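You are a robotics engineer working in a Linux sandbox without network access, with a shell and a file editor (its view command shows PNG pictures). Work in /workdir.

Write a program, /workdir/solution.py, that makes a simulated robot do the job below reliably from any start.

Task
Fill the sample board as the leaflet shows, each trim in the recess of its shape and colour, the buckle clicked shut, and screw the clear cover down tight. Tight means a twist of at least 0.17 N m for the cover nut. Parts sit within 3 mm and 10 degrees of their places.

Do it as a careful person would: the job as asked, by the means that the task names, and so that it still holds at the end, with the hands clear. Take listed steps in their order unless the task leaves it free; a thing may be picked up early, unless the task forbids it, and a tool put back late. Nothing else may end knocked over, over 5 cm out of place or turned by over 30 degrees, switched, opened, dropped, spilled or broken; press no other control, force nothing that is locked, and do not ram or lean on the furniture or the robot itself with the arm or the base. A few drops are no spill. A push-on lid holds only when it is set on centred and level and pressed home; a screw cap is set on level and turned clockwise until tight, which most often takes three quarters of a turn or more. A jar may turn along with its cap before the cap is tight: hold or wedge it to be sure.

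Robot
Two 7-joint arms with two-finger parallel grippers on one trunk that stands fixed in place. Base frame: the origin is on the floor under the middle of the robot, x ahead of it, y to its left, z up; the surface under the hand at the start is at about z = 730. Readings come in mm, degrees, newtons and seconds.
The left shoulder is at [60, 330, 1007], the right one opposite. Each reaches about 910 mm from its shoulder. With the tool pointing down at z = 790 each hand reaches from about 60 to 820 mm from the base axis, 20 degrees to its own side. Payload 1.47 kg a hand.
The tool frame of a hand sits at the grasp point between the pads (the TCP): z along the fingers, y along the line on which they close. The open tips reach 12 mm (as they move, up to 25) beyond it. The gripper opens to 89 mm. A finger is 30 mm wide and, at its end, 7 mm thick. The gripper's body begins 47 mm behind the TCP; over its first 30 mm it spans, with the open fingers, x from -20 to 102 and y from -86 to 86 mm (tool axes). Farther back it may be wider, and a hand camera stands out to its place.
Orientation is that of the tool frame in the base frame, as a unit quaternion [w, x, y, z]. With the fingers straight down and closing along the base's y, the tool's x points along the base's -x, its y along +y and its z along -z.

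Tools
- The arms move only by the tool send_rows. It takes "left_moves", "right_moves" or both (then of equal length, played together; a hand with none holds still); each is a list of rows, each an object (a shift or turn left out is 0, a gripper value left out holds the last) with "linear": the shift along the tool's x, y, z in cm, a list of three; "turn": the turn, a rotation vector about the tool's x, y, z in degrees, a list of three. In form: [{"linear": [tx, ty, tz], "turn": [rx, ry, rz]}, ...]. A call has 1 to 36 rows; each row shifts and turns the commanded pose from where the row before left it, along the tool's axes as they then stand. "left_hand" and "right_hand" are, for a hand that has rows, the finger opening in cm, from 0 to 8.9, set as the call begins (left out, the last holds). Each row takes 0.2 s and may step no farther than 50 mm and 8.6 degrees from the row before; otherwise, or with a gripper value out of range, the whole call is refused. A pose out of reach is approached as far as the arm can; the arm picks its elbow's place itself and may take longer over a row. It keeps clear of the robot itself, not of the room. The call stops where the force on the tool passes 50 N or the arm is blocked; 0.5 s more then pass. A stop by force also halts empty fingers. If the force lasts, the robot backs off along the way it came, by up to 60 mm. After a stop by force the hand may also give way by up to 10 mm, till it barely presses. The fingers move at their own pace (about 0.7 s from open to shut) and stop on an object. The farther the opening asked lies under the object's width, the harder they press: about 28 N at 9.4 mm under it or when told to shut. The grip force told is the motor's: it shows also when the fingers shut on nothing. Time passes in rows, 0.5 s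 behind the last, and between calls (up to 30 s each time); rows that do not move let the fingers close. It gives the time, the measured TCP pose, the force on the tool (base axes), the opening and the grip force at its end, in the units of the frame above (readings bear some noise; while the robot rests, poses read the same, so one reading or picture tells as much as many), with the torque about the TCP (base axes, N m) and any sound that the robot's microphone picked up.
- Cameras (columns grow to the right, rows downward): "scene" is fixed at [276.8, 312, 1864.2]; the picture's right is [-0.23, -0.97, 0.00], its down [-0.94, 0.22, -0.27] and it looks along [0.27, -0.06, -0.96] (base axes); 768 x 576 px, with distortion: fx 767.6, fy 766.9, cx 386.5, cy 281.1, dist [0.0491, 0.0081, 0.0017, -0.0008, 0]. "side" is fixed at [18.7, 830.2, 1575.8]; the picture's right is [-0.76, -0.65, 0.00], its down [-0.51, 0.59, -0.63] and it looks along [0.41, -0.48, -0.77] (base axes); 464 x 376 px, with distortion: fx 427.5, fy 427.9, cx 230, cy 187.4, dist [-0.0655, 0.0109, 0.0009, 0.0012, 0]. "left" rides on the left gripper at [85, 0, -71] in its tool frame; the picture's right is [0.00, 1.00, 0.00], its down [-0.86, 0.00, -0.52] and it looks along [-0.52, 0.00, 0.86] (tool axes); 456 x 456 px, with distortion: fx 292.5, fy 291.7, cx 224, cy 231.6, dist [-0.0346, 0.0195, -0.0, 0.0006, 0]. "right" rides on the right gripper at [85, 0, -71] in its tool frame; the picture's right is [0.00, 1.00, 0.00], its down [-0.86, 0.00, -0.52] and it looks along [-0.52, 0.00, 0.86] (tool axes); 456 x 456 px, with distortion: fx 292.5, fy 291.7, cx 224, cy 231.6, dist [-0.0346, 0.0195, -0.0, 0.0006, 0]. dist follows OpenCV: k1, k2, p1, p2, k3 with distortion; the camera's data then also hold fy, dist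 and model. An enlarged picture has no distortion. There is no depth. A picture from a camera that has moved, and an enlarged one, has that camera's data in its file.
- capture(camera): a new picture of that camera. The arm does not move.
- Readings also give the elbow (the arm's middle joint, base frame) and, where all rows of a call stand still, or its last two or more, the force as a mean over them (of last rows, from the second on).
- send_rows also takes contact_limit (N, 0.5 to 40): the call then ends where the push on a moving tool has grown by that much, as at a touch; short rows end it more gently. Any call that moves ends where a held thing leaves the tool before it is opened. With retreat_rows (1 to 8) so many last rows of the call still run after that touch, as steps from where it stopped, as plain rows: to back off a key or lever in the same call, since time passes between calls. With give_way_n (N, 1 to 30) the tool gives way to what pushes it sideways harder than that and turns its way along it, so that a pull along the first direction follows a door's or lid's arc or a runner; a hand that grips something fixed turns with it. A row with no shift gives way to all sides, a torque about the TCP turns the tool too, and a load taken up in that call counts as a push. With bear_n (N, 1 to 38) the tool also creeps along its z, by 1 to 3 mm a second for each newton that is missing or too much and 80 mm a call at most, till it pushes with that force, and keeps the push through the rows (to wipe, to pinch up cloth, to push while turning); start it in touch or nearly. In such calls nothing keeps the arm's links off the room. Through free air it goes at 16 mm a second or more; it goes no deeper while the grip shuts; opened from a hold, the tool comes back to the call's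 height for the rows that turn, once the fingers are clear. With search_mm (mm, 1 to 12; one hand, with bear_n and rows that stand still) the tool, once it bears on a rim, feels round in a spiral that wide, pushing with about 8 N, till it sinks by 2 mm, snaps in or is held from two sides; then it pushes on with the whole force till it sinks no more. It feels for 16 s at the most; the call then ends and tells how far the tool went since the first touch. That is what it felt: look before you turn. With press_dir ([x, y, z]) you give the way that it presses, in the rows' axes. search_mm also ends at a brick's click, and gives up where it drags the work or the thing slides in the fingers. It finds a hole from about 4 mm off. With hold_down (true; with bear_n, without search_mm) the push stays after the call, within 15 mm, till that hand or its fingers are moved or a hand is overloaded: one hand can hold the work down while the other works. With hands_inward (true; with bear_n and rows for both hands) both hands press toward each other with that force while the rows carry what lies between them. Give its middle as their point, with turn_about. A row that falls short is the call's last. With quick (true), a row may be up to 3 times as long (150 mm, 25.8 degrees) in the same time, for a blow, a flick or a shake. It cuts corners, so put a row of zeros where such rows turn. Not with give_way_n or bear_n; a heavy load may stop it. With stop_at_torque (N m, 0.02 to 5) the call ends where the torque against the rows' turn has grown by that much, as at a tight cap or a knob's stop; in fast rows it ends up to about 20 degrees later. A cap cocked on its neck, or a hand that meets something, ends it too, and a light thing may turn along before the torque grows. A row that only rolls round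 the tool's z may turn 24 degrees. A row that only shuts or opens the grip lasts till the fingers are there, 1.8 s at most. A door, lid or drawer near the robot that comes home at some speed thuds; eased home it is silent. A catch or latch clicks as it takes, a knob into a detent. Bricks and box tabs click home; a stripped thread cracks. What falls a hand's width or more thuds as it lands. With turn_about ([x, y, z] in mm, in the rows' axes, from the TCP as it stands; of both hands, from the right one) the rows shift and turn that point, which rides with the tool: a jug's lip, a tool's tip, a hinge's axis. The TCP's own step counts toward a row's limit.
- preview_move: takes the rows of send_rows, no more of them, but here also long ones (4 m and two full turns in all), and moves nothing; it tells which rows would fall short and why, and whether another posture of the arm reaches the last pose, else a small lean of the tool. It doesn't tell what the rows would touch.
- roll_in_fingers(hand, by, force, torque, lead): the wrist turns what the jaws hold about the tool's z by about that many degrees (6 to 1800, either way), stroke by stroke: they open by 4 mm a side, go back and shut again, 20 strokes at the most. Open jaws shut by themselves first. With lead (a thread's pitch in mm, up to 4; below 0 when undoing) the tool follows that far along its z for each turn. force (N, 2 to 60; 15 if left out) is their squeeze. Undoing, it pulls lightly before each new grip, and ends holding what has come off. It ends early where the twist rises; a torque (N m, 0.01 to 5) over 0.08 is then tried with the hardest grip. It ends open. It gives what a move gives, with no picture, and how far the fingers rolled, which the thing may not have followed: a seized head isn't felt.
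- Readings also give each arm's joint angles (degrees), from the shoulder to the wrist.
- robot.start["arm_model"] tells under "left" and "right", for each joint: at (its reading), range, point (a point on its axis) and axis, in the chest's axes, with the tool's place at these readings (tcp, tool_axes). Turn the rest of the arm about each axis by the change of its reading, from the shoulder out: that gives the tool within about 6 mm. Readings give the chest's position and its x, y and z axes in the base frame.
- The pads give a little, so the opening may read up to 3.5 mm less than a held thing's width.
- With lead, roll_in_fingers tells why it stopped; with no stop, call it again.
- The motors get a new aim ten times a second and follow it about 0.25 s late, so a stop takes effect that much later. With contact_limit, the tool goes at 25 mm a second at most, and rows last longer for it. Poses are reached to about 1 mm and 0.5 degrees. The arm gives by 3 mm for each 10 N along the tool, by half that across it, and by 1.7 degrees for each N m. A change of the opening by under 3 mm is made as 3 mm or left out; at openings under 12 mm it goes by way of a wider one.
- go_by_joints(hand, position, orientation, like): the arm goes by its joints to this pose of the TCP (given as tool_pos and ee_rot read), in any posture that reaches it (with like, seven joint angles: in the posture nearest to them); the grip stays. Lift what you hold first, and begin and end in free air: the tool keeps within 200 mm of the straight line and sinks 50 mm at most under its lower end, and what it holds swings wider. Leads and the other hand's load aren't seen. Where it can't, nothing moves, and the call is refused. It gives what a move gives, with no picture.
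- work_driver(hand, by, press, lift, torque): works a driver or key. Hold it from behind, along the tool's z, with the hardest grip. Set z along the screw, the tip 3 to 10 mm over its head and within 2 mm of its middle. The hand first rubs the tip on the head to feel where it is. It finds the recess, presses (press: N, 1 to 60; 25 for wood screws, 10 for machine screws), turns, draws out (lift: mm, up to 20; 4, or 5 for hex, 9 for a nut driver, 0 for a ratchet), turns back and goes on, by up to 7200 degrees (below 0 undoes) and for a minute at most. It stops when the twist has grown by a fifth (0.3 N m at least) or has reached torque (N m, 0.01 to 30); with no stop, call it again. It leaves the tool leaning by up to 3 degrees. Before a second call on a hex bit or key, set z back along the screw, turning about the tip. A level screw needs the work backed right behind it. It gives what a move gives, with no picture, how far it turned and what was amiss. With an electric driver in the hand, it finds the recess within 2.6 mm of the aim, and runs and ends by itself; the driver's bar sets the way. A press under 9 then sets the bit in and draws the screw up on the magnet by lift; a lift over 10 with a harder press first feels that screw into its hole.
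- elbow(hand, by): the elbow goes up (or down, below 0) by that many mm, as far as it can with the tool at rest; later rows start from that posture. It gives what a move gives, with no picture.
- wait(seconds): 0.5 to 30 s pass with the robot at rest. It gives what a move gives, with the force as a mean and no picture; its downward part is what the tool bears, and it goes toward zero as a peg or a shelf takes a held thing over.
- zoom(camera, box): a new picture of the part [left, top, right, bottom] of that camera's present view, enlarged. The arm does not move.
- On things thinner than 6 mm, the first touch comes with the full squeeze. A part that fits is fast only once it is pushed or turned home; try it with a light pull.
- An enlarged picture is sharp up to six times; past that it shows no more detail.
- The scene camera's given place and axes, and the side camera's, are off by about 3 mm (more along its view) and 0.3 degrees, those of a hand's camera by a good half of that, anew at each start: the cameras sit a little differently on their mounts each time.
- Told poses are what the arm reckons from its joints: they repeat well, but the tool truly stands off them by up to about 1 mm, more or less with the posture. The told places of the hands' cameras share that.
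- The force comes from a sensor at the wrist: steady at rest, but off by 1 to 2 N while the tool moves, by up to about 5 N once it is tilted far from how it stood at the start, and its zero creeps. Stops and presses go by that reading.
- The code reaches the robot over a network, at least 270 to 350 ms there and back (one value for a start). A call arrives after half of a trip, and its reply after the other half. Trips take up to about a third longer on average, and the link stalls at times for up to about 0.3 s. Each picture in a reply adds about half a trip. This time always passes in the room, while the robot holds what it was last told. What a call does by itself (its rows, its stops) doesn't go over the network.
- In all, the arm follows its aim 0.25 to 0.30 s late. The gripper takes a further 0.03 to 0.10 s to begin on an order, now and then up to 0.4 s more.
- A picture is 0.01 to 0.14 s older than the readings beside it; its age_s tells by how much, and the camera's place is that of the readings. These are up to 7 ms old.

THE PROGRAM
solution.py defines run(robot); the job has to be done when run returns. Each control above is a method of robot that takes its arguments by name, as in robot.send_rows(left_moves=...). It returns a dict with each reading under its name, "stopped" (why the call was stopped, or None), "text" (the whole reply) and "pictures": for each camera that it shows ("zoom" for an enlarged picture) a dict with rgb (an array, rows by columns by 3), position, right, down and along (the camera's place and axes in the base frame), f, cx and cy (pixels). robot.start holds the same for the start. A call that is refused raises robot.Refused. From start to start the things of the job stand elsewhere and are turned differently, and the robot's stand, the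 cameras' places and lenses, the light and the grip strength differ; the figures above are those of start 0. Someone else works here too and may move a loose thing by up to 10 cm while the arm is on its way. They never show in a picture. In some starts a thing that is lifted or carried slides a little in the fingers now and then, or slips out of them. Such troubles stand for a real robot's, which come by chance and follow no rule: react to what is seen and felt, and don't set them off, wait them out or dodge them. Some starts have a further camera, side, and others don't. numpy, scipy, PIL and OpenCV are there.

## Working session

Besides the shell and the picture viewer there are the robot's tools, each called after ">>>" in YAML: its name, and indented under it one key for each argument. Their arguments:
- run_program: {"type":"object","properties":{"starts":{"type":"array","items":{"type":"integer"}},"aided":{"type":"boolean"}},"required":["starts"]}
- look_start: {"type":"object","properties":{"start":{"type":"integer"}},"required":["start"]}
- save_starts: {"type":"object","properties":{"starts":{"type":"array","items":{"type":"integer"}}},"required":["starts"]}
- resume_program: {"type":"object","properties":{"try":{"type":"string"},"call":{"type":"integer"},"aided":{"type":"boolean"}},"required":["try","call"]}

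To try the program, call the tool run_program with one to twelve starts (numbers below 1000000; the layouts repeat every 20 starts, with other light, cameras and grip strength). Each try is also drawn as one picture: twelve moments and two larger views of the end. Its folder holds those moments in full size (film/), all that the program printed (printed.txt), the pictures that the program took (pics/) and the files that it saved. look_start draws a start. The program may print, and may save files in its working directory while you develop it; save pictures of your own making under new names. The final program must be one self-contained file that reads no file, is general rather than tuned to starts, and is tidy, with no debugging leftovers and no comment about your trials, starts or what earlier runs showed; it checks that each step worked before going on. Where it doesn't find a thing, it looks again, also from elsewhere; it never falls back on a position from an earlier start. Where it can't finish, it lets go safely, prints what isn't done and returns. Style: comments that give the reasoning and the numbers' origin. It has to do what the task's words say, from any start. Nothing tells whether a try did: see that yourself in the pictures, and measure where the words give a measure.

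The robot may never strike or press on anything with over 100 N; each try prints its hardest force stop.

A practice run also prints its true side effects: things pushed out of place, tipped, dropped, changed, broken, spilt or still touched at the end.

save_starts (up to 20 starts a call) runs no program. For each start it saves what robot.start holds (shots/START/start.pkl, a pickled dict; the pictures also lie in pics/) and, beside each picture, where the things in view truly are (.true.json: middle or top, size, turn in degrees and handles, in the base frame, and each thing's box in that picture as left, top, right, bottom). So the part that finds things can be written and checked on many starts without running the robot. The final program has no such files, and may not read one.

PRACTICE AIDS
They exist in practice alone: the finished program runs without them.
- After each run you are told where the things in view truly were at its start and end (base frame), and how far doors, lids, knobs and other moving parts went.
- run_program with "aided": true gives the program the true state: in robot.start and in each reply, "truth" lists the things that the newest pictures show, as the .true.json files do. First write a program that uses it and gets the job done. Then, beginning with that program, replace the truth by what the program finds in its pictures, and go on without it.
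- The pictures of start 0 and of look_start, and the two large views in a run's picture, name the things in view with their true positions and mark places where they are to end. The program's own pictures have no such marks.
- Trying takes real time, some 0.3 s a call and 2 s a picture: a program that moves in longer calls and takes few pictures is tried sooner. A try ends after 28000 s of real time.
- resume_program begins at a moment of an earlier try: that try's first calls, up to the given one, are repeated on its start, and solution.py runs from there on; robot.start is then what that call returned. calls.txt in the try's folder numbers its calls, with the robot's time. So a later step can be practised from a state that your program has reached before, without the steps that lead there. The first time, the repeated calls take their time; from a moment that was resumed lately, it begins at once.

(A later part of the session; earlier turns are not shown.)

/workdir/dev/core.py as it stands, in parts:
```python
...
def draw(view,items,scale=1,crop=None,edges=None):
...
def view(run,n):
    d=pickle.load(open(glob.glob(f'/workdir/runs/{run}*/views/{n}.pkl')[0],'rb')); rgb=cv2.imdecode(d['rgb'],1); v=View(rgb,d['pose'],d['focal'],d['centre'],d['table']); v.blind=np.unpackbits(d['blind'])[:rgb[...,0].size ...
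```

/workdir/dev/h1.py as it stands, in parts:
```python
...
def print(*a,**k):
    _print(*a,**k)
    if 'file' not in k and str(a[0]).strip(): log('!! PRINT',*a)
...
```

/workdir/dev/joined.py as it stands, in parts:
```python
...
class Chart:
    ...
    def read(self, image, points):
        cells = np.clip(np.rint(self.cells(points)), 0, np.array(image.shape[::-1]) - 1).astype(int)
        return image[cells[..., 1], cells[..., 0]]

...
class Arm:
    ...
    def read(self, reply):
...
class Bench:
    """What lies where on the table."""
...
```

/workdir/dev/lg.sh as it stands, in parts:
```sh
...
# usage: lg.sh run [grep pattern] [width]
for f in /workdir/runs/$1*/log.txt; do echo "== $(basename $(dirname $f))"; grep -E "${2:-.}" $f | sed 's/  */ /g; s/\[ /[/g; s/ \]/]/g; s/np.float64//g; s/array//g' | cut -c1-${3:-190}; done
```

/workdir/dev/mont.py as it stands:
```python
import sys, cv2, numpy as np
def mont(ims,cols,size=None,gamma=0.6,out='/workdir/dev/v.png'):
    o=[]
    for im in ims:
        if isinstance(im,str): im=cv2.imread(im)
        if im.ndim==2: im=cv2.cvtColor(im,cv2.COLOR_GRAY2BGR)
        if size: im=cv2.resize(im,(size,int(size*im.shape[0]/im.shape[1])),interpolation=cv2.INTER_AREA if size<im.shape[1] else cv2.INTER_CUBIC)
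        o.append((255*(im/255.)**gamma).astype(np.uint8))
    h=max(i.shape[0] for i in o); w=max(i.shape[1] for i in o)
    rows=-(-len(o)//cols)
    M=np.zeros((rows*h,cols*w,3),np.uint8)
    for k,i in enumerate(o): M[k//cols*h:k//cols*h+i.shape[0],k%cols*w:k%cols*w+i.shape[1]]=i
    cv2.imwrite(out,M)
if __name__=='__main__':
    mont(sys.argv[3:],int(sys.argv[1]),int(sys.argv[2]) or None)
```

```bash
cd /workdir && cat dev/core.py; cat dev/g7.py; cat dev/g8.py
```

```text
import glob,sys,pickle,json,time
sys.path.insert(0,'/workdir/dev')
exec(compile(''.join(open(f).read() for f in sorted(glob.glob('/workdir/src/*.py'))),'/workdir/dev/joined.py','exec'))
open('/workdir/dev/joined.py','w').write(''.join(open(f).read() for f in sorted(glob.glob('/workdir/src/*.py'))))
from mont import mont
np.set_printoptions(precision=2,suppress=True,linewidth=200)
def draw(view,items,scale=1,crop=None,edges=None):
    im=(255*(view.rgb/255.)**.6).astype(np.uint8)[:,:,::-1]; o=np.zeros(2)
    if crop is not None:
        c=view.project(crop[0]); r=int(crop[1]/view.pixel_size(crop[0])); o=np.rint(c)-r
        im=cv2.getRectSubPix(np.ascontiguousarray(im),(2*r+1,2*r+1),tuple(np.rint(c))); scale=crop[2]/(2*r+1)
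    im=cv2.resize(im,None,fx=scale,fy=scale,interpolation=cv2.INTER_CUBIC if scale>1 else cv2.INTER_AREA)
    for shape,pose in items:
        p,n=(edges or visible_edges)(view,shape,pose)
        for u in (view.project(apply(pose,p))-o+.5)*scale-.5:
            if abs(u).max()<1e4: cv2.circle(im,tuple(np.rint(u*16).astype(int)),14,(0,0,255),-1,cv2.LINE_AA,4)
    return im
def show(pose): return f'{pose[:3,3]} yaw {wrap(yaw_of(pose)):.1f} tilt {tilt_of(pose):.1f}'
def oldview(run,name):
    pic=list(pickle.load(open(f'/workdir/runs/{run}/{name}.pkl','rb'))['pictures'].values())[0]
    D0=np.load('/workdir/dev/ba.npy')[:6]+np.array([0,.517,-.856,0,0,0])*5.8
    T=shift(*(pic['position']-[0,0,730])); T[:3,:3]=Rotation.from_matrix(np.array([pic['right'],pic['down'],pic['along']]).T).as_matrix()
    return View(pic['rgb'],T@shift(*D0[:3])@turn(*D0[3:]),pic['f'],(pic['cx'],pic['cy']))
def load(run,name):
    d=pickle.load(open(f'/workdir/runs/{run}/{name}.pkl','rb')); v=View(d['rgb'],d['pose'],d['focal'],d['centre'],d.get('table',np.float32((-.44,4.35,.03)))); v.blind=d['blind']; v.d=d; return v
def blinded(view,im):
    c,_=cv2.findContours(cv2.resize(view.blind.astype(np.uint8),im.shape[1::-1],interpolation=cv2.INTER_NEAREST),cv2.RETR_LIST,cv2.CHAIN_APPROX_SIMPLE)
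    return cv2.drawContours(np.ascontiguousarray(im),c,-1,(0,255,255),1)

def view(run,n):
    d=pickle.load(open(glob.glob(f'/workdir/runs/{run}*/views/{n}.pkl')[0],'rb')); rgb=cv2.imdecode(d['rgb'],1); v=View(rgb,d['pose'],d['focal'],d['centre'],d['table']); v.blind=np.unpackbits(d['blind'])[:rgb[...,0].size].reshape(rgb.shape[:2])>0; v.d=d; return v
exec(open('/workdir/dev/core.py').read())
b=Bench(); T={t.name:t for t in b.parts}; ims=[]
for r,n,k,name in eval(sys.argv[1]):
    n=n or len(glob.glob(f'runs/{r}*/views/*'))
    V=[view(r,j) for j in range(n-k+1,n+1)]; d=V[0].d; b.board=d['board']; b.rack=d.get('rack')
    if b.rack is None: v=view(r,8); v.blind[:]=False; b.rack=find_rack(v,b.chart,b.chart.paints(v,10)[0])
    for t in b.parts: t.pose=d['poses'].get(t.name)
    t=T[name]
    for v in V:
        v.slabs=[(hull(s),s[:,2].max()) for s in b.slabs()]
        hide(v,[s for o in b.known(t) for s in o.solids if o.top>t.middle[2]])
    t0=time.time(); f=find_nearby(V,t.shape,t.colour,t.pose); m=apply(f.pose,t.shape.middle)
    tr=min(d.get('truth') or [dict(centre=[0,0,0],tilt=0,yaw=0)],key=lambda x:norm(np.array(x['centre'])-(0,0,730)-m))
    print(name,n,m,round(wrap(yaw_of(f.pose))),round(tilt_of(f.pose)),'sup',round(f.support,2),round(time.time()-t0,1),'s | truth',tr['centre'],tr['yaw'],tr['tilt'])
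    ims+=[cv2.resize(draw(v,[(t.shape,f.pose)]),(240,240),interpolation=cv2.INTER_AREA) for v in V]
mont(ims,8,gamma=1)
exec(open('/workdir/dev/core.py').read())
b=Bench(); T={t.name:t for t in b.parts}; ims=[]
_cc=cv2.connectedComponentsWithStats
for r,n,k,name in eval(sys.argv[1]):
    n=n or len(glob.glob(f'runs/{r}*/views/*'))
    V=[view(r,j) for j in range(n-k+1,n+1)]; d=V[0].d; b.board=d['board']; b.rack=d.get('rack')
    if b.rack is None: v=view(r,8); v.blind[:]=False; b.rack=find_rack(v,b.chart,b.chart.paints(v,10)[0])
    t=T[name]; t.pose=d["poses"][name]; t.pose=shift(z=max(15-t.middle[2],0))@t.pose
    for v in V:
        v.slabs=[(hull(s),s[:,2].max()) for s in b.slabs()]
        c=Chart(t.middle[:2],t.shape.radius+35,.5); im=sample(v.rgb,v.project(c.points(t.middle[2])))[:,:,::-1]; im=(255*(im/255.)**.6).astype(np.uint8).copy()
        def cc(m): cv2.drawContours(im,cv2.findContours(m,cv2.RETR_LIST,1)[0],-1,(0,255,255),1); return _cc(m)
        cv2.connectedComponentsWithStats=cc; grazing_planes(v,t.colour,t.middle,t.shape.radius); cv2.connectedComponentsWithStats=_cc
        ims.append(cv2.resize(im,(240,240)))
    print(name,[(round(wrap(yaw_of(f.pose))),round(tilt_of(f.pose)),round(f.pose[2,3]),round(confirm(V,t.shape,f,ANY_WAY).support,2)) for f in any_attitude(V,t.shape,t.colour,t.middle)[:10]])
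mont(ims,8,gamma=1)
```

```bash
cd /workdir && cat > dev/g9.py <<'EOF'
exec(open('/workdir/dev/core.py').read())
# overview crops with the poses as known at the next view
b=Bench(); T={t.name:t for t in b.parts+[b.cover]}; ims=[]
for r,n,p,rad in eval(sys.argv[1]):
    v=view(r,n); w=view(r,n+1)
    ims.append(draw(v,[(T[k].shape,q) for k,q in w.d['poses'].items()],crop=(np.array(p,float),rad,int(sys.argv[2]) if len(sys.argv)>2 else 480)))
mont(ims,3,gamma=1)
EOF
python3 dev/g9.py "[('027_start51',n,(350,-70,10),170) for n in (80,88,96,146,154,165)]"
```

```text
(no output)
```

View /workdir/dev/v.png

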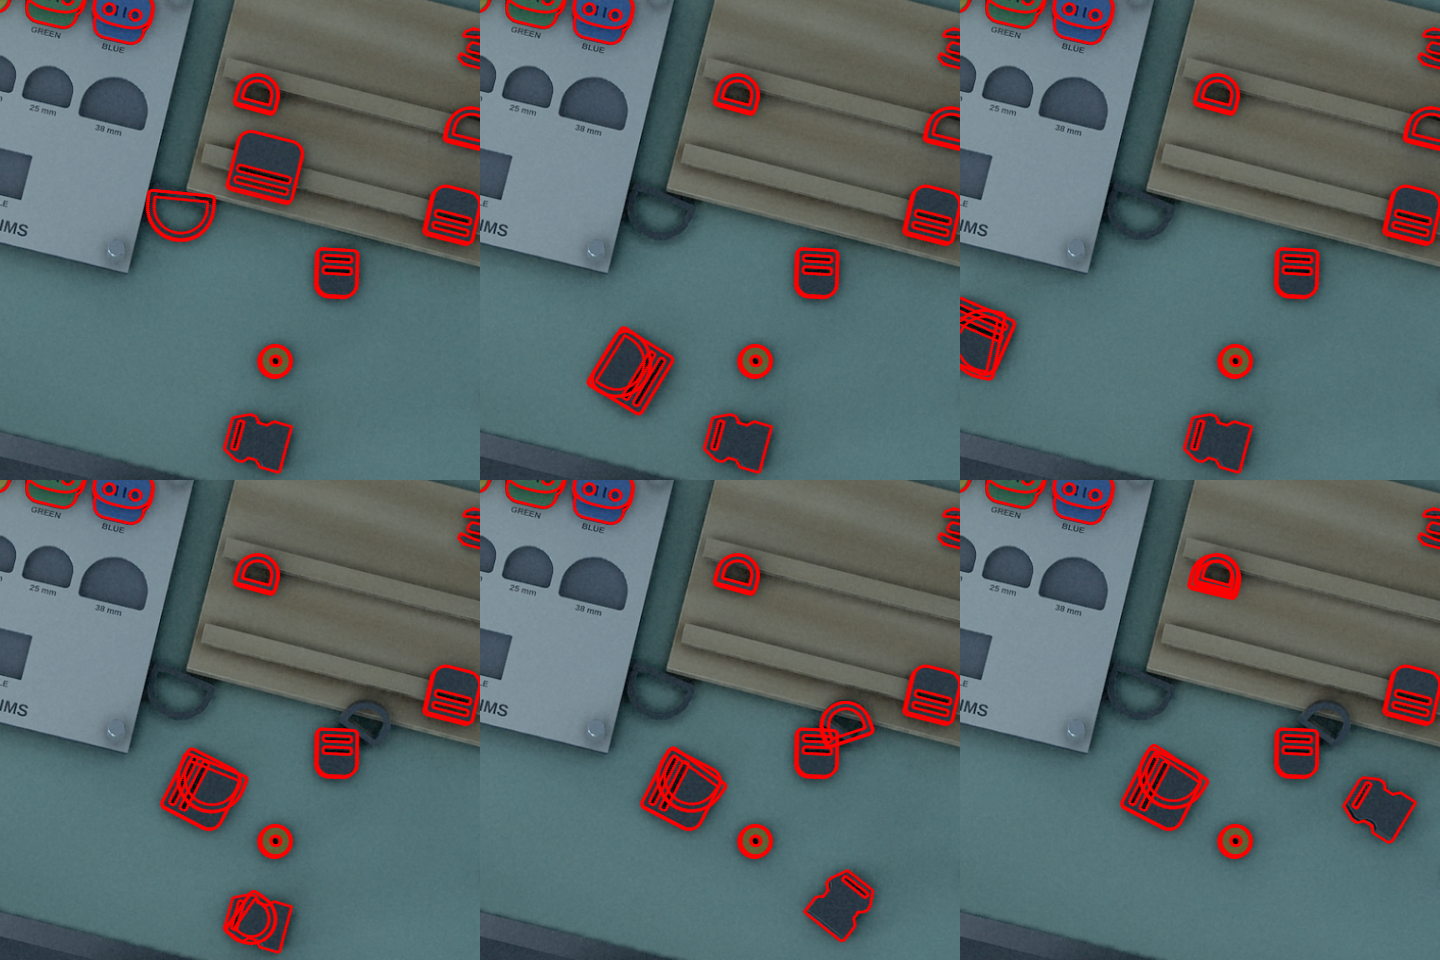

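```bash
cd /workdir && f=$(ls -d runs/027*51*); sed 's/  */ /g; s/\[ /[/g; s/ \]/]/g; s/np.float64//g; s/array//g' $f/log.txt | awk '$1>=1040 && $1<=1800' | grep -v -E "set out|track|recheck|elbow|SETBACK|survey|lower|aside|emptied| hold " | cut -c1-165 | sed 's/Setback with the [a-z0-9 ]*: //' | head -90
```

```text
1044 2384 locate 25 mm ladder buckle [431.72 -28.12 12.65] yaw -105.1 tilt 0.0 moved [-0.51 -0.41 0.65] truth err [-0.28 -0.12 0.65] -0 tilt 0 sup [0.18, 0.76, 0.76]
1048 2391 take 25 mm ladder buckle left square polar [-44. 522. 40. 208. -0. 0.] gap 43 33.0 32.9 27.6 N held [-6.92 -0. 27.08] F [0.4 0.2 -0.8] sup [0.95] view 230
1058 2410 locate 25 mm ladder buckle [244.99 -30.66 0.3] yaw 162.3 tilt 0.0 moved [-0.28 -0.27 0.3] truth err [-0.01 0.34 0.3] 0 tilt 0 sup [0.12, 0.1, 0.19, 0.85] v
1062 2418 take 25 mm ladder buckle left square polar [-63. 405. 28. 225. -0. 0.] gap 48 35.8 35.7 27.7 N held [-0.03 0. 27.34] F [0.3 0. -0.7] sup [0.94] view 233
1073 2437 SEATED 25 mm ladder buckle [0.86 0.39 -0.68] yaw 0.1 tilt 0.5 truth err [0.12 -0.63 0.14] 0 tilt 0 sup [0.87] view 237
1081 2465 !! PRINT the 38 mm strap ring is not where it was.
1103 2530 !! PRINT the 25 mm strap ring is not where it was.
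1121 2579 locate 20 mm ladder buckle [343.44 -141.61 0.51] yaw 101.0 tilt 0.0 moved [-0.7 0.06 0.51] truth err [-0.56 0.39 0.51] -0 tilt 180 sup [0.1, 0.18, 0.78, 0.
1123 2590 !! PRINT the fingers met something beside the 20 mm ladder buckle.
1145 2643 !! PRINT the 38 mm strap ring is not where it was.
1167 2700 !! PRINT the 38 mm strap ring is not where it was.
1184 2740 locate 20 mm ladder buckle [341.43 -140.68 0.09] yaw 100.7 tilt 0.0 moved [0.9 -1.17 -7.11] truth err [-0.57 -0.68 0.09] 1 tilt 180 sup [0.13, 0.16, 0.77, 
1192 2769 !! PRINT the 25 mm strap ring is not where it was.
1210 2819 locate 20 mm ladder buckle [341.32 -140.55 0.51] yaw 100.8 tilt 0.0 moved [-0.11 0.13 0.42] truth err [-0.68 -0.55 0.51] 1 tilt 180 sup [0.09, 0.18, 0.77, 
1212 2825 !! PRINT the fingers met something beside the 20 mm ladder buckle.
1230 2866 locate 20 mm ladder buckle [341.27 -140.09 0.21] yaw 100.7 tilt 0.0 moved [-0.05 0.46 -0.31] truth err [-0.73 -0.09 0.21] 1 tilt 180 sup [0.1, 0.09, 0.18, 
1234 2880 take 20 mm ladder buckle left square polar [-59. 548. 28. 250. -0. 0.] gap 40 28.0 28.0 28.2 N held [-0.31 0. 28.37] F [-0.4 -0.4 -0.2] sup [0.85] view 273
1244 2900 locate 20 mm ladder buckle [244.45 -30.56 0.26] yaw -18.0 tilt 0.0 moved [-0.27 -0.44 0.26] truth err [-113.55 -8.56 1.26] 81 tilt 180 sup [0.12, 0.1, 0.19
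1248 2908 take 20 mm ladder buckle left square polar [-63. 405. 28. 45. 0. -0.] gap 45 33.0 32.9 27.5 N held [-0.5 -0. 27.93] F [-0.2 -0.5 -0.4] sup [0.91] view 276
1249 2909 !! DROP 20 mm ladder buckle board
1253 2917 !! PRINT the 20 mm ladder buckle has slipped.
1270 2954 locate 20 mm ladder buckle [368.4 177.47 15.46] yaw 33.8 tilt 0.0 moved [0.04 0.45 -0.37] truth err [-0.6 0.47 0.46] -0 tilt 180 sup [0.12, 0.1, 0.19, 0.86
1274 2962 take 20 mm ladder buckle left square polar [-26. 344. 43. 60. 0. -0.] gap 45 33.0 32.9 27.9 N held [-0.11 0. 28.41] F [0. -0.5 0.1] sup [0.91] view 280
1284 2982 locate buckle socket [244.85 -179.95 0.74] yaw 154.9 tilt 0.0 moved [-0.52 0.33 0.84] truth err [-0.15 0.05 0.39] -0 tilt 90 sup [0.11, 0.18, 0.79, 0.76] v
1288 2989 take buckle socket left square polar [-70. 542. 30. 225. -0. 0.] gap 44 32.0 31.8 27.8 N held [0.07 0. 30.25] F [0.2 -0.4 -0.2] sup [0.9] view 283
1289 2991 !! DROP buckle socket board
1293 2998 !! PRINT the buckle socket has slipped.
1314 3049 !! PRINT the buckle socket is not where it was.
1335 3108 !! PRINT the 38 mm strap ring is not where it was.
1347 3131 !! guess buckle socket [366.5 -155. 11.9] yaw 0.0 tilt 0.0
1357 3170 !! PRINT the buckle socket is not where it was.
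1369 3188 !! guess buckle socket [305.5 -52.5 -0.1] yaw 0.0 tilt 0.0
1379 3224 !! PRINT the 38 mm strap ring is not where it was.
1390 3237 !! guess buckle socket [305.5 -53. -0.1] yaw 0.0 tilt 0.0
1396 3263 locate buckle socket [307.62 -57.01 16.46] yaw 124.5 tilt 90.1 moved [-3.15 0.04 9.91] truth err [-55.65 -30.96 13.46] -47 tilt 180 sup [0.09, 0.09, 0.09, 
1409 3308 locate buckle socket [307.85 -56.77 15.93] yaw 124.0 tilt 90.1 moved [0.26 0.28 -0.53] truth err [-55.39 -30.67 12.93] -47 tilt 180 sup [0.22, 0.23, 0.22, 
1413 3336 take buckle socket right rough polar [50. 373. 28. 242. 13. -7.] gap 53 41.2 41.3 27.9 N held [-19.09 3.4 7.06] F [-2.3 -2.1 0.8] sup [0.76] view 311
1415 3339 !! stopped send_rows stopped in row 5 (right hand): the held thing left the tool; the commanded pose is now the measured one
1415 3339 !! goal [243.95 25.54 46.96] yaw -23.9 tilt 131.4 at [285.5 -23. 87.1] yaw -56.4 tilt 157.5 [42.5 1.8 1.6 143.3 33.5 43.3 -104.4]
1415 3339 !! PRINT the buckle socket has slipped.
1437 3395 !! PRINT the 38 mm strap ring is not where it was.
1458 3460 !! PRINT the buckle socket is not where it was.
1475 3505 locate pink toggle [589.59 -130.5 0.27] yaw -73.0 tilt 0.0 moved [-1.06 -0.31 0.27] truth err [-0.41 0.5 0.27] 0 tilt 0 sup [0.11, 0.16, 0.17, 0.87] view 3
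1479 3514 take pink toggle left square polar [-41. 702. 34. 178. 0. 0.] gap 27 15.0 14.7 27.1 N held [0.22 -0. 32.93] F [-0.7 -0.2 -1.3] sup [0.96] view 325
1480 3516 !! DROP pink toggle board
1484 3524 !! PRINT the pink toggle has slipped.
1501 3562 locate pink toggle [434.81 39.08 22.93] yaw 2.2 tilt 90.0 moved [-0.27 -0.03 -0.39] truth err [-0.2 0.57 0.93] -90 tilt 89 sup [0.12, 0.17, 0.77, 0.77] vie
1505 3575 take pink toggle left rough polar [-37. 484. 43. 219. -0. 0.] gap 25 15.0 14.7 28.1 N held [-13.56 -0. 19.5] F [-0.3 -0.6 -1.2] sup [0.91] view 329
1515 3598 locate pink toggle [248.36 6.4 7.95] yaw -105.9 tilt 90.0 moved [-0.4 -0.58 0.45] truth err [-0.19 -0.1 0.95] -90 tilt 90 sup [0.15, 0.13, 0.17, 0.81] view
1519 3607 take pink toggle left swing polar [-62. 391. 28. 136. 3. 4.] gap 27 15.0 14.7 27.9 N held [-22.08 -0. 22.15] F [-0.6 -0.6 -1.] sup [0.91] view 332
1529 3630 locate pink toggle [238.2 -8.62 7.98] yaw -144.0 tilt 90.0 moved [-17.29 -11.47 -5.02] truth err [-0.31 -0.27 -0.02] -90 tilt 90 sup [0.08, 0.11, 0.05, 0.8
1533 3639 take pink toggle left swing polar [-66. 387. 28. 102. 5. 1.] gap 27 15.0 14.7 28.3 N held [-21.88 -0. 21.78] F [-0.2 -0.9 -0.7] sup [0.93] view 335
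1543 3664 locate pink toggle [242.87 -8.75 0.58] yaw -31.0 tilt 0.0 moved [-2.12 -3.65 0.58] truth err [-0.13 0.25 0.58] -1 tilt 0 sup [0.1, 0.16, 0.17, 0.88] view 3
1547 3674 take pink toggle left square polar [-62. 385. 35. 151. 0. 0.] gap 27 15.0 14.7 28.0 N held [0.23 0. 34.42] F [-0.2 -0.9 -0.7] sup [0.98] view 338
1558 3693 SEATED pink toggle [-0.41 0.22 -0.43] yaw -0.0 tilt 0.1 truth err [-0.26 -0.18 0.02] -1 tilt 0 sup [0.78] view 342
1562 3703 locate purple toggle [285.56 -269.1 0.61] yaw -72.0 tilt 0.0 moved [-1.15 0.3 0.61] truth err [-0.44 -0.1 0.61] -2 tilt 0 sup [0.1, 0.18, 0.18, 0.84] view 
1567 3717 take purple toggle left square polar [-69. 640. 35. 327. -0. -0.] gap 27 15.0 14.7 27.8 N held [0.29 0. 33.58] F [-0.3 -0.8 -0.6] sup [0.94] view 345
1568 3718 !! DROP purple toggle board
1572 3727 !! PRINT the purple toggle has slipped.
1583 3736 !! guess purple toggle [356.5 216.42 12.45] yaw -90.0 tilt 0.0
1589 3762 !! PRINT the purple toggle is not where it was.
1600 3774 !! guess purple toggle None
1609 3774 !! guess purple toggle None
1615 3802 !! guess purple toggle None
1620 3809 !! guess purple toggle None
1625 3816 !! guess purple toggle None
1630 3823 !! guess purple toggle None
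1643 3857 !! PRINT the buckle socket is not where it was.
1660 3898 locate purple toggle [431.74 219.51 20.53] yaw -39.0 tilt 0.0 moved [0.25 0.5 -0.24] truth err [-0.26 0.51 0.53] 1 tilt 0 sup [0.14, 0.19, 0.19, 0.91] view
1664 3907 take purple toggle left square polar [-17. 388. 55. 98. 0. 0.] gap 27 15.0 14.7 28.2 N held [0.03 0. 33.76] F [-0.8 -1.2 -0.7] sup [0.97] view 363
1675 3925 SEATED purple toggle [-0.22 0.13 -0.25] yaw 175.8 tilt 0.1 truth err [-0.21 0.33 0.4] -3 tilt 0 sup [0.92] view 367
1683 3952 locate orange toggle [612.84 -212.36 0.14] yaw -27.0 tilt 0.0 moved [-0.84 -0.15 0.14] truth err [-0.16 0.64 0.14] 4 tilt 0 sup [0.19, 0.2, 0.74, 0.74] vie
1686 3966 !! PRINT the orange toggle is not where it was.
1703 4006 locate orange toggle [665.29 -204.6 -0.13] yaw -23.0 tilt 0.0 moved [-1.18 -0.06 -0.13] truth err [-0.71 0.4 -0.13] 7 tilt 0 sup [0.2, 0.2, 0.76, 0.76] vie
1707 4018 take orange toggle right square polar [12. 618. 34. 130. 0. 0.] gap 27 14.9 14.7 28.3 N held [0.19 0. 34.1] F [-2.4 -2.2 -0.1] sup [0.97] view 374
1721 4051 locate orange toggle [320.15 -204.83 1.01] yaw -10.0 tilt 0.0 moved [-0.74 0.08 1.01] truth err [-0.85 0.17 1.01] 0 tilt 0 sup [0.12, 0.19, 0.2, 0.82] view
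1725 4063 take orange toggle left square polar [-64. 595. 35. 174. 0. 0.] gap 27 15.0 14.7 27.7 N held [0.59 -0. 32.8] F [-0.9 -1.4 -0.3] sup [0.97] view 377
1726 4064 !! DROP orange toggle rack
1730 4072 !! PRINT the orange toggle has slipped.
1751 4122 !! PRINT the 38 mm strap ring is not where it was.
1773 4182 !! PRINT the 25 mm strap ring is not where it was.
1790 4229 locate orange toggle [466.99 -57.02 19.46] yaw 5.0 tilt 0.0 moved [-0.43 -0.37 0.46] truth err [-0.01 -0.02 0.46] 0 tilt 0 sup [0.12, 0.18, 0.19, 0.85] vie
1794 4237 take orange toggle left square polar [-44. 562. 53. 169. 0. 0.] gap 27 15.0 14.7 27.8 N held [-0.19 -0. 33.58] F [-0.1 -1.4 -0.3] sup [0.97] view 391
```

```bash
cd /workdir && f=$(ls -d runs/027*51*); grep -E "survey" $f/log.txt | awk '$1>=1293 && $1<=1760' | sed 's/survey.*missing//' | cut -c1-150; ls $f; grep -i -n "force" $f/printed.txt | head; grep -n -i -E "force|50" $f/calls.txt | head -5; sed -n 1,5p $f/calls.txt
```

```text
1304  3007  [] sup [0.88, 0.49, 0.49, 0.62] view 284
1325  3068  [] sup [0.88, 0.49, 0.46, 0.6] view 289
1347  3131  ['buckle socket'] sup [0.88, 0.49, 0.44, 0.66] view 294
1369  3188  ['buckle socket'] sup [0.88, 0.46, 0.42, 0.55] view 299
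1390  3237  ['buckle socket'] sup [0.88, 0.49, 0.43, 0.54] view 304
1427  3352  [] sup [0.89, 0.47, 0.5, 0.64] view 312
1448  3416  ['38 mm strap ring'] sup [0.89, 0.44, 0.49, 0.51] view 317
1469  3478  ['38 mm strap ring'] sup [0.89, 0.44, 0.45, 0.56] view 322
1495  3533  [] sup [0.88, 0.46, 0.54, 0.62] view 326
1583  3736  ['buckle socket', 'purple toggle'] sup [0.29, 0.47, 0.45, 0.56] view 346
1600  3774  ['38 mm strap ring', 'buckle socket', 'purple toggle'] sup [0.28, 0.45, 0.43, 0.51] view 349
1609  3774  ['buckle socket', 'purple toggle'] sup [0.0, 0.51, 0.39] view 350
1615  3802  ['purple toggle'] sup [0.29, 0.46] view 351
1620  3809  ['purple toggle'] sup [0.2] view 352
1625  3816  ['purple toggle'] sup [0.07] view 353
1630  3823  ['purple toggle'] sup [0.08] view 354
1635  3830  [] sup [0.71] view 355
1654  3872  ['buckle socket'] sup [0.88, 0.5, 0.42, 0.51] view 360
1697  3976  ['38 mm strap ring', 'buckle socket'] sup [0.82, 0.44, 0.41, 0.56] view 371
1741  4082  ['buckle socket'] sup [0.89, 0.46, 0.42, 0.51] view 378
calls.txt
film
film.png
log.txt
pics
printed.txt
solution.py
views
50:50 114.1 s send_rows
69:69 150.3 s zoom
150:150 307.7 s send_rows
238:238 501.4 s send_rows
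239:239 501.8 s zoom
1 0.3 s zoom
2 0.9 s zoom
3 6.6 s go_by_joints
4 7.0 s zoom
5 7.5 s zoom
```

```bash
cd /workdir && python3 dev/g9.py "[('027_start51',284,(400,150,10),190),('027_start51',284,(300,-80,10),190),('027_start51',346,(400,150,10),190),('027_start51',346,(300,-80,10),190)]" 480; python3 - <<'EOF'
exec(open('/workdir/dev/core.py').read())
for n in (284,304,312,346):
    print(n,[(t['name'] if 'name' in t else t.keys(),t['centre'],t['yaw'],t['tilt']) for t in view('027_start51',n).d['truth']][:20])
EOF
```

```text
284 [('sample rope lock', [488.0, 250.0, 748.0], -90.0, 0), ('sample rope lock', [489.0, 200.0, 748.0], -90.0, 0), ('sample rope lock', [489.0, 151.0, 748.0], -90.0, 0), ('sample rope lock', [492.0, 101.0, 749.0], -94.0, 9), ('sample rope lock', [489.0, 51.0, 748.0], 90.0, 180), ('narrow ladder buckle', [245.0, 94.0, 734.0], -97.0, 180), ('medium ladder buckle', [427.0, 230.0, 746.0], -90.0, 0), ('wide ladder buckle', [427.0, 183.0, 746.0], -90.0, 0), ('narrow strap ring', [427.0, 129.0, 745.0], -90.0, 0), ('medium strap ring', [364.0, -155.0, 743.0], -88.0, 90), ('wide strap ring', [358.0, -22.0, 733.0], -99.0, 180), ('barrel toggle', [613.0, -213.0, 743.0], 149.0, 0), ('barrel toggle', [286.0, -269.0, 743.0], -70.0, 0), ('barrel toggle', [590.0, -131.0, 743.0], 107.0, 0), ('buckle socket', [245.0, -180.0, 737.0], -115.0, 90), ('board cover', [453.0, 517.0, 743.0], 164.0, 0)]
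304 [('sample rope lock', [488.0, 250.0, 748.0], -90.0, 0), ('sample rope lock', [489.0, 200.0, 748.0], -90.0, 0), ('sample rope lock', [489.0, 151.0, 748.0], -90.0, 0), ('sample rope lock', [492.0, 101.0, 749.0], -94.0, 9), ('sample rope lock', [489.0, 51.0, 748.0], 90.0, 180), ('narrow ladder buckle', [245.0, 94.0, 734.0], -97.0, 180), ('medium ladder buckle', [427.0, 230.0, 746.0], -90.0, 0), ('wide ladder buckle', [427.0, 183.0, 746.0], -90.0, 0), ('narrow strap ring', [427.0, 129.0, 745.0], -90.0, 0), ('medium strap ring', [364.0, -155.0, 743.0], -88.0, 90), ('wide strap ring', [358.0, -22.0, 733.0], -99.0, 180), ('barrel toggle', [613.0, -213.0, 743.0], 149.0, 0), ('barrel toggle', [286.0, -269.0, 743.0], -70.0, 0), ('barrel toggle', [590.0, -131.0, 743.0], 107.0, 0), ('buckle socket', [245.0, -180.0, 737.0], -115.0, 90), ('board cover', [453.0, 517.0, 743.0], 164.0, 0)]
312 [('sample rope lock', [488.0, 250.0, 748.0], -90.0, 0), ('sample rope lock', [489.0, 200.0, 748.0], -90.0, 0), ('sample rope lock', [489.0, 151.0, 748.0], -90.0, 0), ('sample rope lock', [492.0, 101.0, 749.0], -94.0, 9), ('sample rope lock', [489.0, 51.0, 748.0], 90.0, 180), ('narrow ladder buckle', [245.0, 94.0, 734.0], -97.0, 180), ('medium ladder buckle', [427.0, 230.0, 746.0], -90.0, 0), ('wide ladder buckle', [427.0, 183.0, 746.0], -90.0, 0), ('narrow strap ring', [427.0, 129.0, 745.0], -90.0, 0), ('medium strap ring', [364.0, -155.0, 743.0], -88.0, 90), ('wide strap ring', [358.0, -22.0, 733.0], -99.0, 180), ('barrel toggle', [613.0, -213.0, 743.0], 149.0, 0), ('barrel toggle', [286.0, -269.0, 743.0], -70.0, 0), ('barrel toggle', [590.0, -131.0, 743.0], 107.0, 0), ('buckle socket', [245.0, -180.0, 737.0], -115.0, 90), ('board cover', [453.0, 517.0, 743.0], 164.0, 0)]
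346 [('sample rope lock', [488.0, 250.0, 748.0], -90.0, 0), ('sample rope lock', [489.0, 200.0, 748.0], -90.0, 0), ('sample rope lock', [489.0, 151.0, 748.0], -90.0, 0), ('sample rope lock', [492.0, 101.0, 749.0], -94.0, 9), ('sample rope lock', [489.0, 51.0, 748.0], 90.0, 180), ('narrow ladder buckle', [245.0, 94.0, 734.0], -97.0, 180), ('medium ladder buckle', [427.0, 230.0, 746.0], -90.0, 0), ('wide ladder buckle', [427.0, 183.0, 746.0], -90.0, 0), ('narrow strap ring', [427.0, 129.0, 745.0], -90.0, 0), ('medium strap ring', [364.0, -155.0, 743.0], -88.0, 90), ('wide strap ring', [358.0, -22.0, 733.0], -99.0, 180), ('barrel toggle', [613.0, -213.0, 743.0], 149.0, 0), ('barrel toggle', [432.0, 219.0, 763.0], -40.0, 0), ('barrel toggle', [357.0, 179.0, 755.0], -89.0, 0), ('buckle socket', [182.0, -79.0, 737.0], -7.0, 90), ('board cover', [453.0, 517.0, 743.0], 164.0, 0)]
```

View /workdir/dev/v.png

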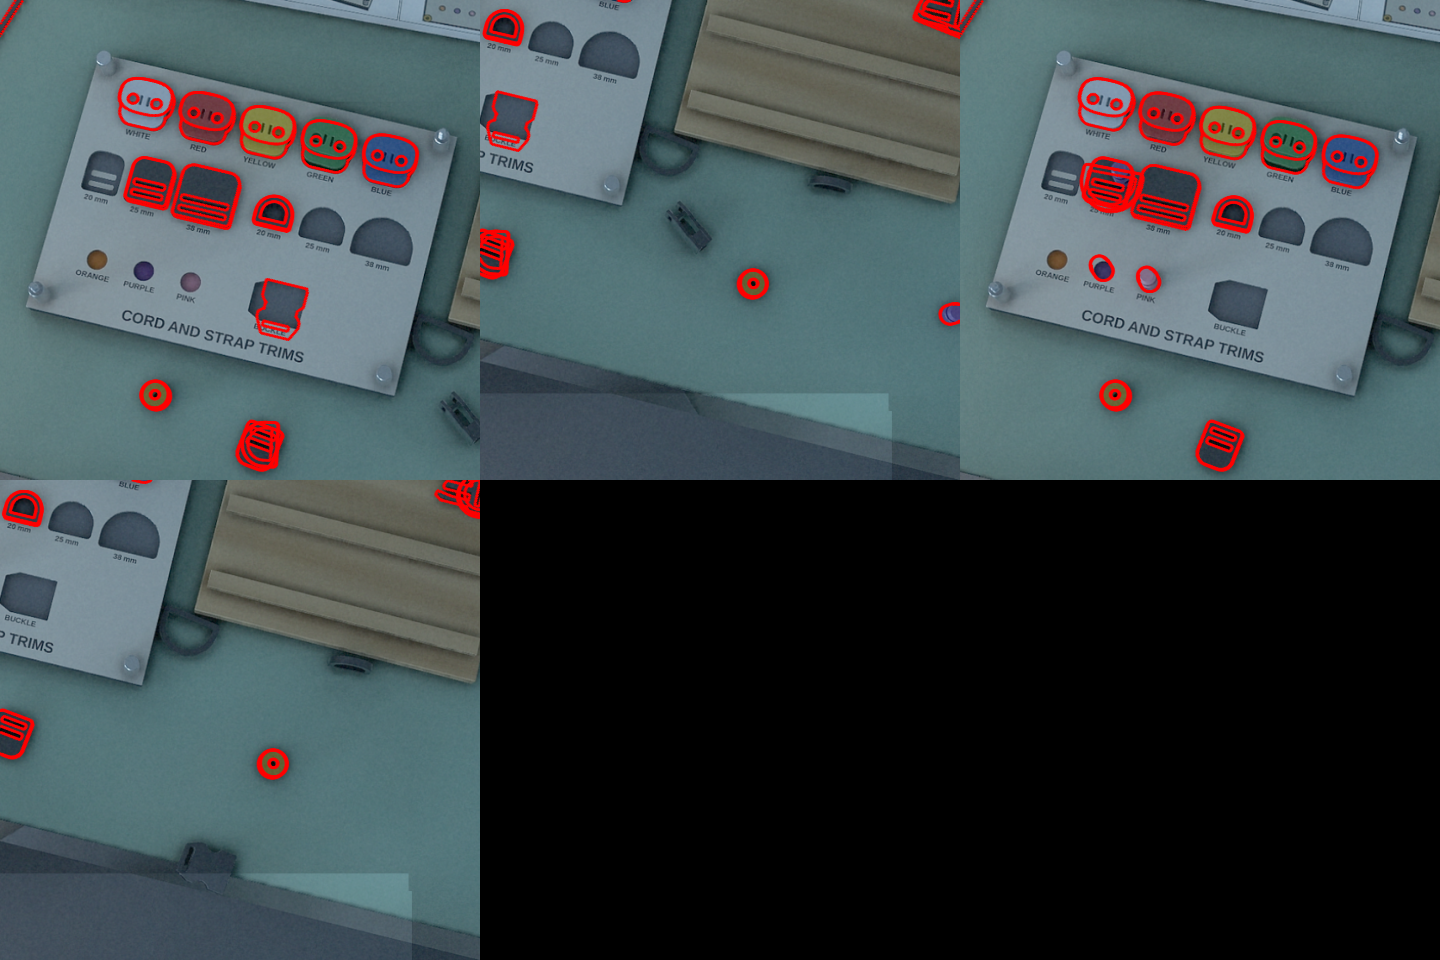

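```bash
cd /workdir && f=$(ls -d runs/027*53*); sed 's/  */ /g; s/\[ /[/g; s/ \]/]/g; s/np.float64//g; s/array//g' $f/log.txt | awk '($1>=440 && $1<=540)||($1>=700&&$1<=780)||($1>=1210&&$1<=1290)||($1>=1465&&$1<=1580)' | grep -v -E "set out|track|recheck|elbow|lower|aside|emptied| hold " | sed 's/Setback with the [a-z0-9 ]*: //; s/survey.*missing/survey/; s/moved.*truth/truth/' | cut -c1-175 | grep -v PRINT | head -70
```

```text
 446 942 survey [] sup [0.72, 0.81, 0.53] view 101
 452 966 locate buckle socket [365.52 18.5 0.7] yaw -100.9 tilt 0.0 truth err [0.52 -0.5 0.35] 0 tilt 90 sup [0.1, 0.18, 0.66, 0.68] view 103
 456 979 take buckle socket left square polar [-46. 436. 30. 305. -0. -0.] gap 44 32.0 31.8 27.4 N held [0. -0. 29.63] F [-0.6 -2.1 0.6] sup [0.82] view 104
 470 1012 !! SETBACK in locate the 25 mm strap ring is not where it was sup [0.08, 0.08, 0.07, 0.13] view 108
 481 1024 survey [] sup [0.72, 0.81, 0.54] view 109
 487 1048 locate 38 mm ladder buckle [455.99 68.44 18.53] yaw -85.1 tilt 0.0 truth err [-0.01 0.44 -0.47] -0 tilt 0 sup [0.14, 0.11, 0.19, 0.8] view 111
 487 1048 !! mere look 25 mm strap ring [454.28 58.15 19.] yaw -7.2 tilt 0.0
 495 1068 !! SETBACK in locate the 25 mm strap ring is not where it was sup [0.31, 0.23, 0.3, 0.4] view 115
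 507 1081 survey [] sup [0.72, 0.81, 0.55] view 116
 513 1105 locate 25 mm ladder buckle [467.74 -66. 18.61] yaw -85.4 tilt 0.0 truth err [0.74 -0. -0.39] -0 tilt 0 sup [0.14, 0.19, 0.78, 0.78] view 118
 517 1112 take 25 mm ladder buckle left rough polar [-44. 567. 43. 109. 0. 0.] gap 55 43.1 42.7 27.8 N held [0. -1.12 25.44] F [-0.7 -1.7 0.2] sup [0.89] view 119
 531 1140 !! SETBACK in locate the 25 mm strap ring is not where it was sup [0.09, 0.09, 0.09, 0.4] view 123
 705 1565 locate buckle plug [591.7 -60.22 12.35] yaw -84.8 tilt 0.0 moved [-1.1 -0.12 0.43] sup [0.09, 0.18, 0.65, 0.67] view 161
 709 1573 take buckle plug right rough polar [26. 602. 36. 309. -0. -0.] gap 63 51.1 52.5 27.6 N held [8.74 1.03 24.33] F [0.1 0.3 -0.4] sup [0.72] view 162
 727 1620 !! SETBACK in locate the 20 mm strap ring is not where it was sup [0.06, 0.06, 0.06, 0.2] view 166
 739 1634 survey [] sup [0.82, 0.8, 0.57, 0.53] view 167
 749 1675 !! SETBACK in locate the buckle plug is not where it was sup [0.25, 0.28, 0.27, 0.51] view 171
 761 1700 survey [] sup [0.81, 0.46, 0.53, 0.62] view 172
 761 1700 !! mere look 20 mm strap ring [464.57 -178.85 -0.] yaw -87.3 tilt 0.0
 771 1739 !! SETBACK in locate the 20 mm strap ring is not where it was sup [0.27, 0.26, 0.28, 0.2] view 176
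1213 2818 take buckle socket left square polar [-62. 494. 30. 315. -0. -0.] gap 44 32.0 31.8 28.0 N held [-0.31 0. 29.93] F [-0.8 -0.7 0.7] sup [0.87] view 276
1214 2820 !! DROP buckle socket gap
1218 2828 !! SETBACK in seat_trim the buckle socket has slipped sup [] view 276
1229 2838 survey [] sup [0.81, 0.47, 0.6, 0.52] view 277
1239 2878 !! SETBACK in locate the 20 mm strap ring is not where it was sup [0.19, 0.2, 0.18, 0.42] view 281
1250 2893 survey [] sup [0.81, 0.45, 0.53, 0.48] view 282
1260 2931 !! SETBACK in locate the buckle socket is not where it was sup [0.16, 0.15, 0.15, 0.41] view 286
1271 2948 survey [] sup [0.81, 0.45, 0.47, 0.55] view 287
1281 2988 !! SETBACK in locate the buckle socket is not where it was sup [0.19, 0.2, 0.19, 0.36] view 291
1465 3452 take purple toggle left square polar [-43. 406. 34. 111. 0. 0.] gap 27 15.0 14.7 27.9 N held [0.1 0. 34.47] F [-1.1 -0.2 1.7] sup [0.91] view 332
1466 3453 !! DROP purple toggle gap
1470 3460 !! SETBACK in seat_trim the purple toggle has slipped sup [] view 332
1481 3470 survey ['buckle socket'] sup [0.68, 0.43, 0.52, 0.47] view 333
1491 3510 !! SETBACK in locate the 25 mm strap ring is not where it was sup [0.2, 0.19, 0.19, 0.46] view 337
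1502 3531 survey ['buckle socket'] sup [0.81, 0.45, 0.5, 0.48] view 338
1512 3573 !! SETBACK in locate the 20 mm strap ring is not where it was sup [0.18, 0.18, 0.19, 0.4] view 342
1523 3594 survey ['buckle socket'] sup [0.81, 0.42, 0.47, 0.54] view 343
1533 3638 !! SETBACK in locate the 25 mm strap ring is not where it was sup [0.19, 0.2, 0.21, 0.43] view 347
1544 3658 survey ['buckle socket'] sup [0.81, 0.41, 0.47, 0.57] view 348
1550 3683 locate purple toggle [456.5 127.45 7.63] yaw 46.8 tilt 90.0 truth err [-0.6 -0.07 -0.37] 90 tilt 90 sup [0.14, 0.19, 0.73, 0.74] view 350
1554 3697 !! stopped send_rows stopped in row 1 (left hand): the force on the tool passed its limit at 50 N (the readings are from after the stop); the commanded pose is now t
1554 3697 take purple toggle left rough polar [-25. 447. 34. 120. -26. -15.] gap 33 27.2 24.8 1.4 N held [-3.42 9.22 30.94] F [-0.7 -0.4 4.5] sup [0.94] view 351
1568 3727 !! SETBACK in locate the purple toggle is not where it was sup [0.04, 0.04, 0.04, 0.09] view 355
1580 3740 survey ['buckle socket'] sup [0.74, 0.45, 0.48, 0.51] view 356
```

```bash
cd /workdir && python3 - <<'EOF'
exec(open('/workdir/dev/core.py').read())
ims=[]
for n in (101,167,277,333):
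    v=view('027_start53',n); ims.append(draw(v,[],crop=(np.array((500,135,10.)),110,360)))
for n in (349,350,351,352):
    v=view('027_start53',n); ims.append(cv2.resize(draw(v,[]),(360,360)))
mont(ims,4,gamma=1)
EOF
```

```text
(no output)
```

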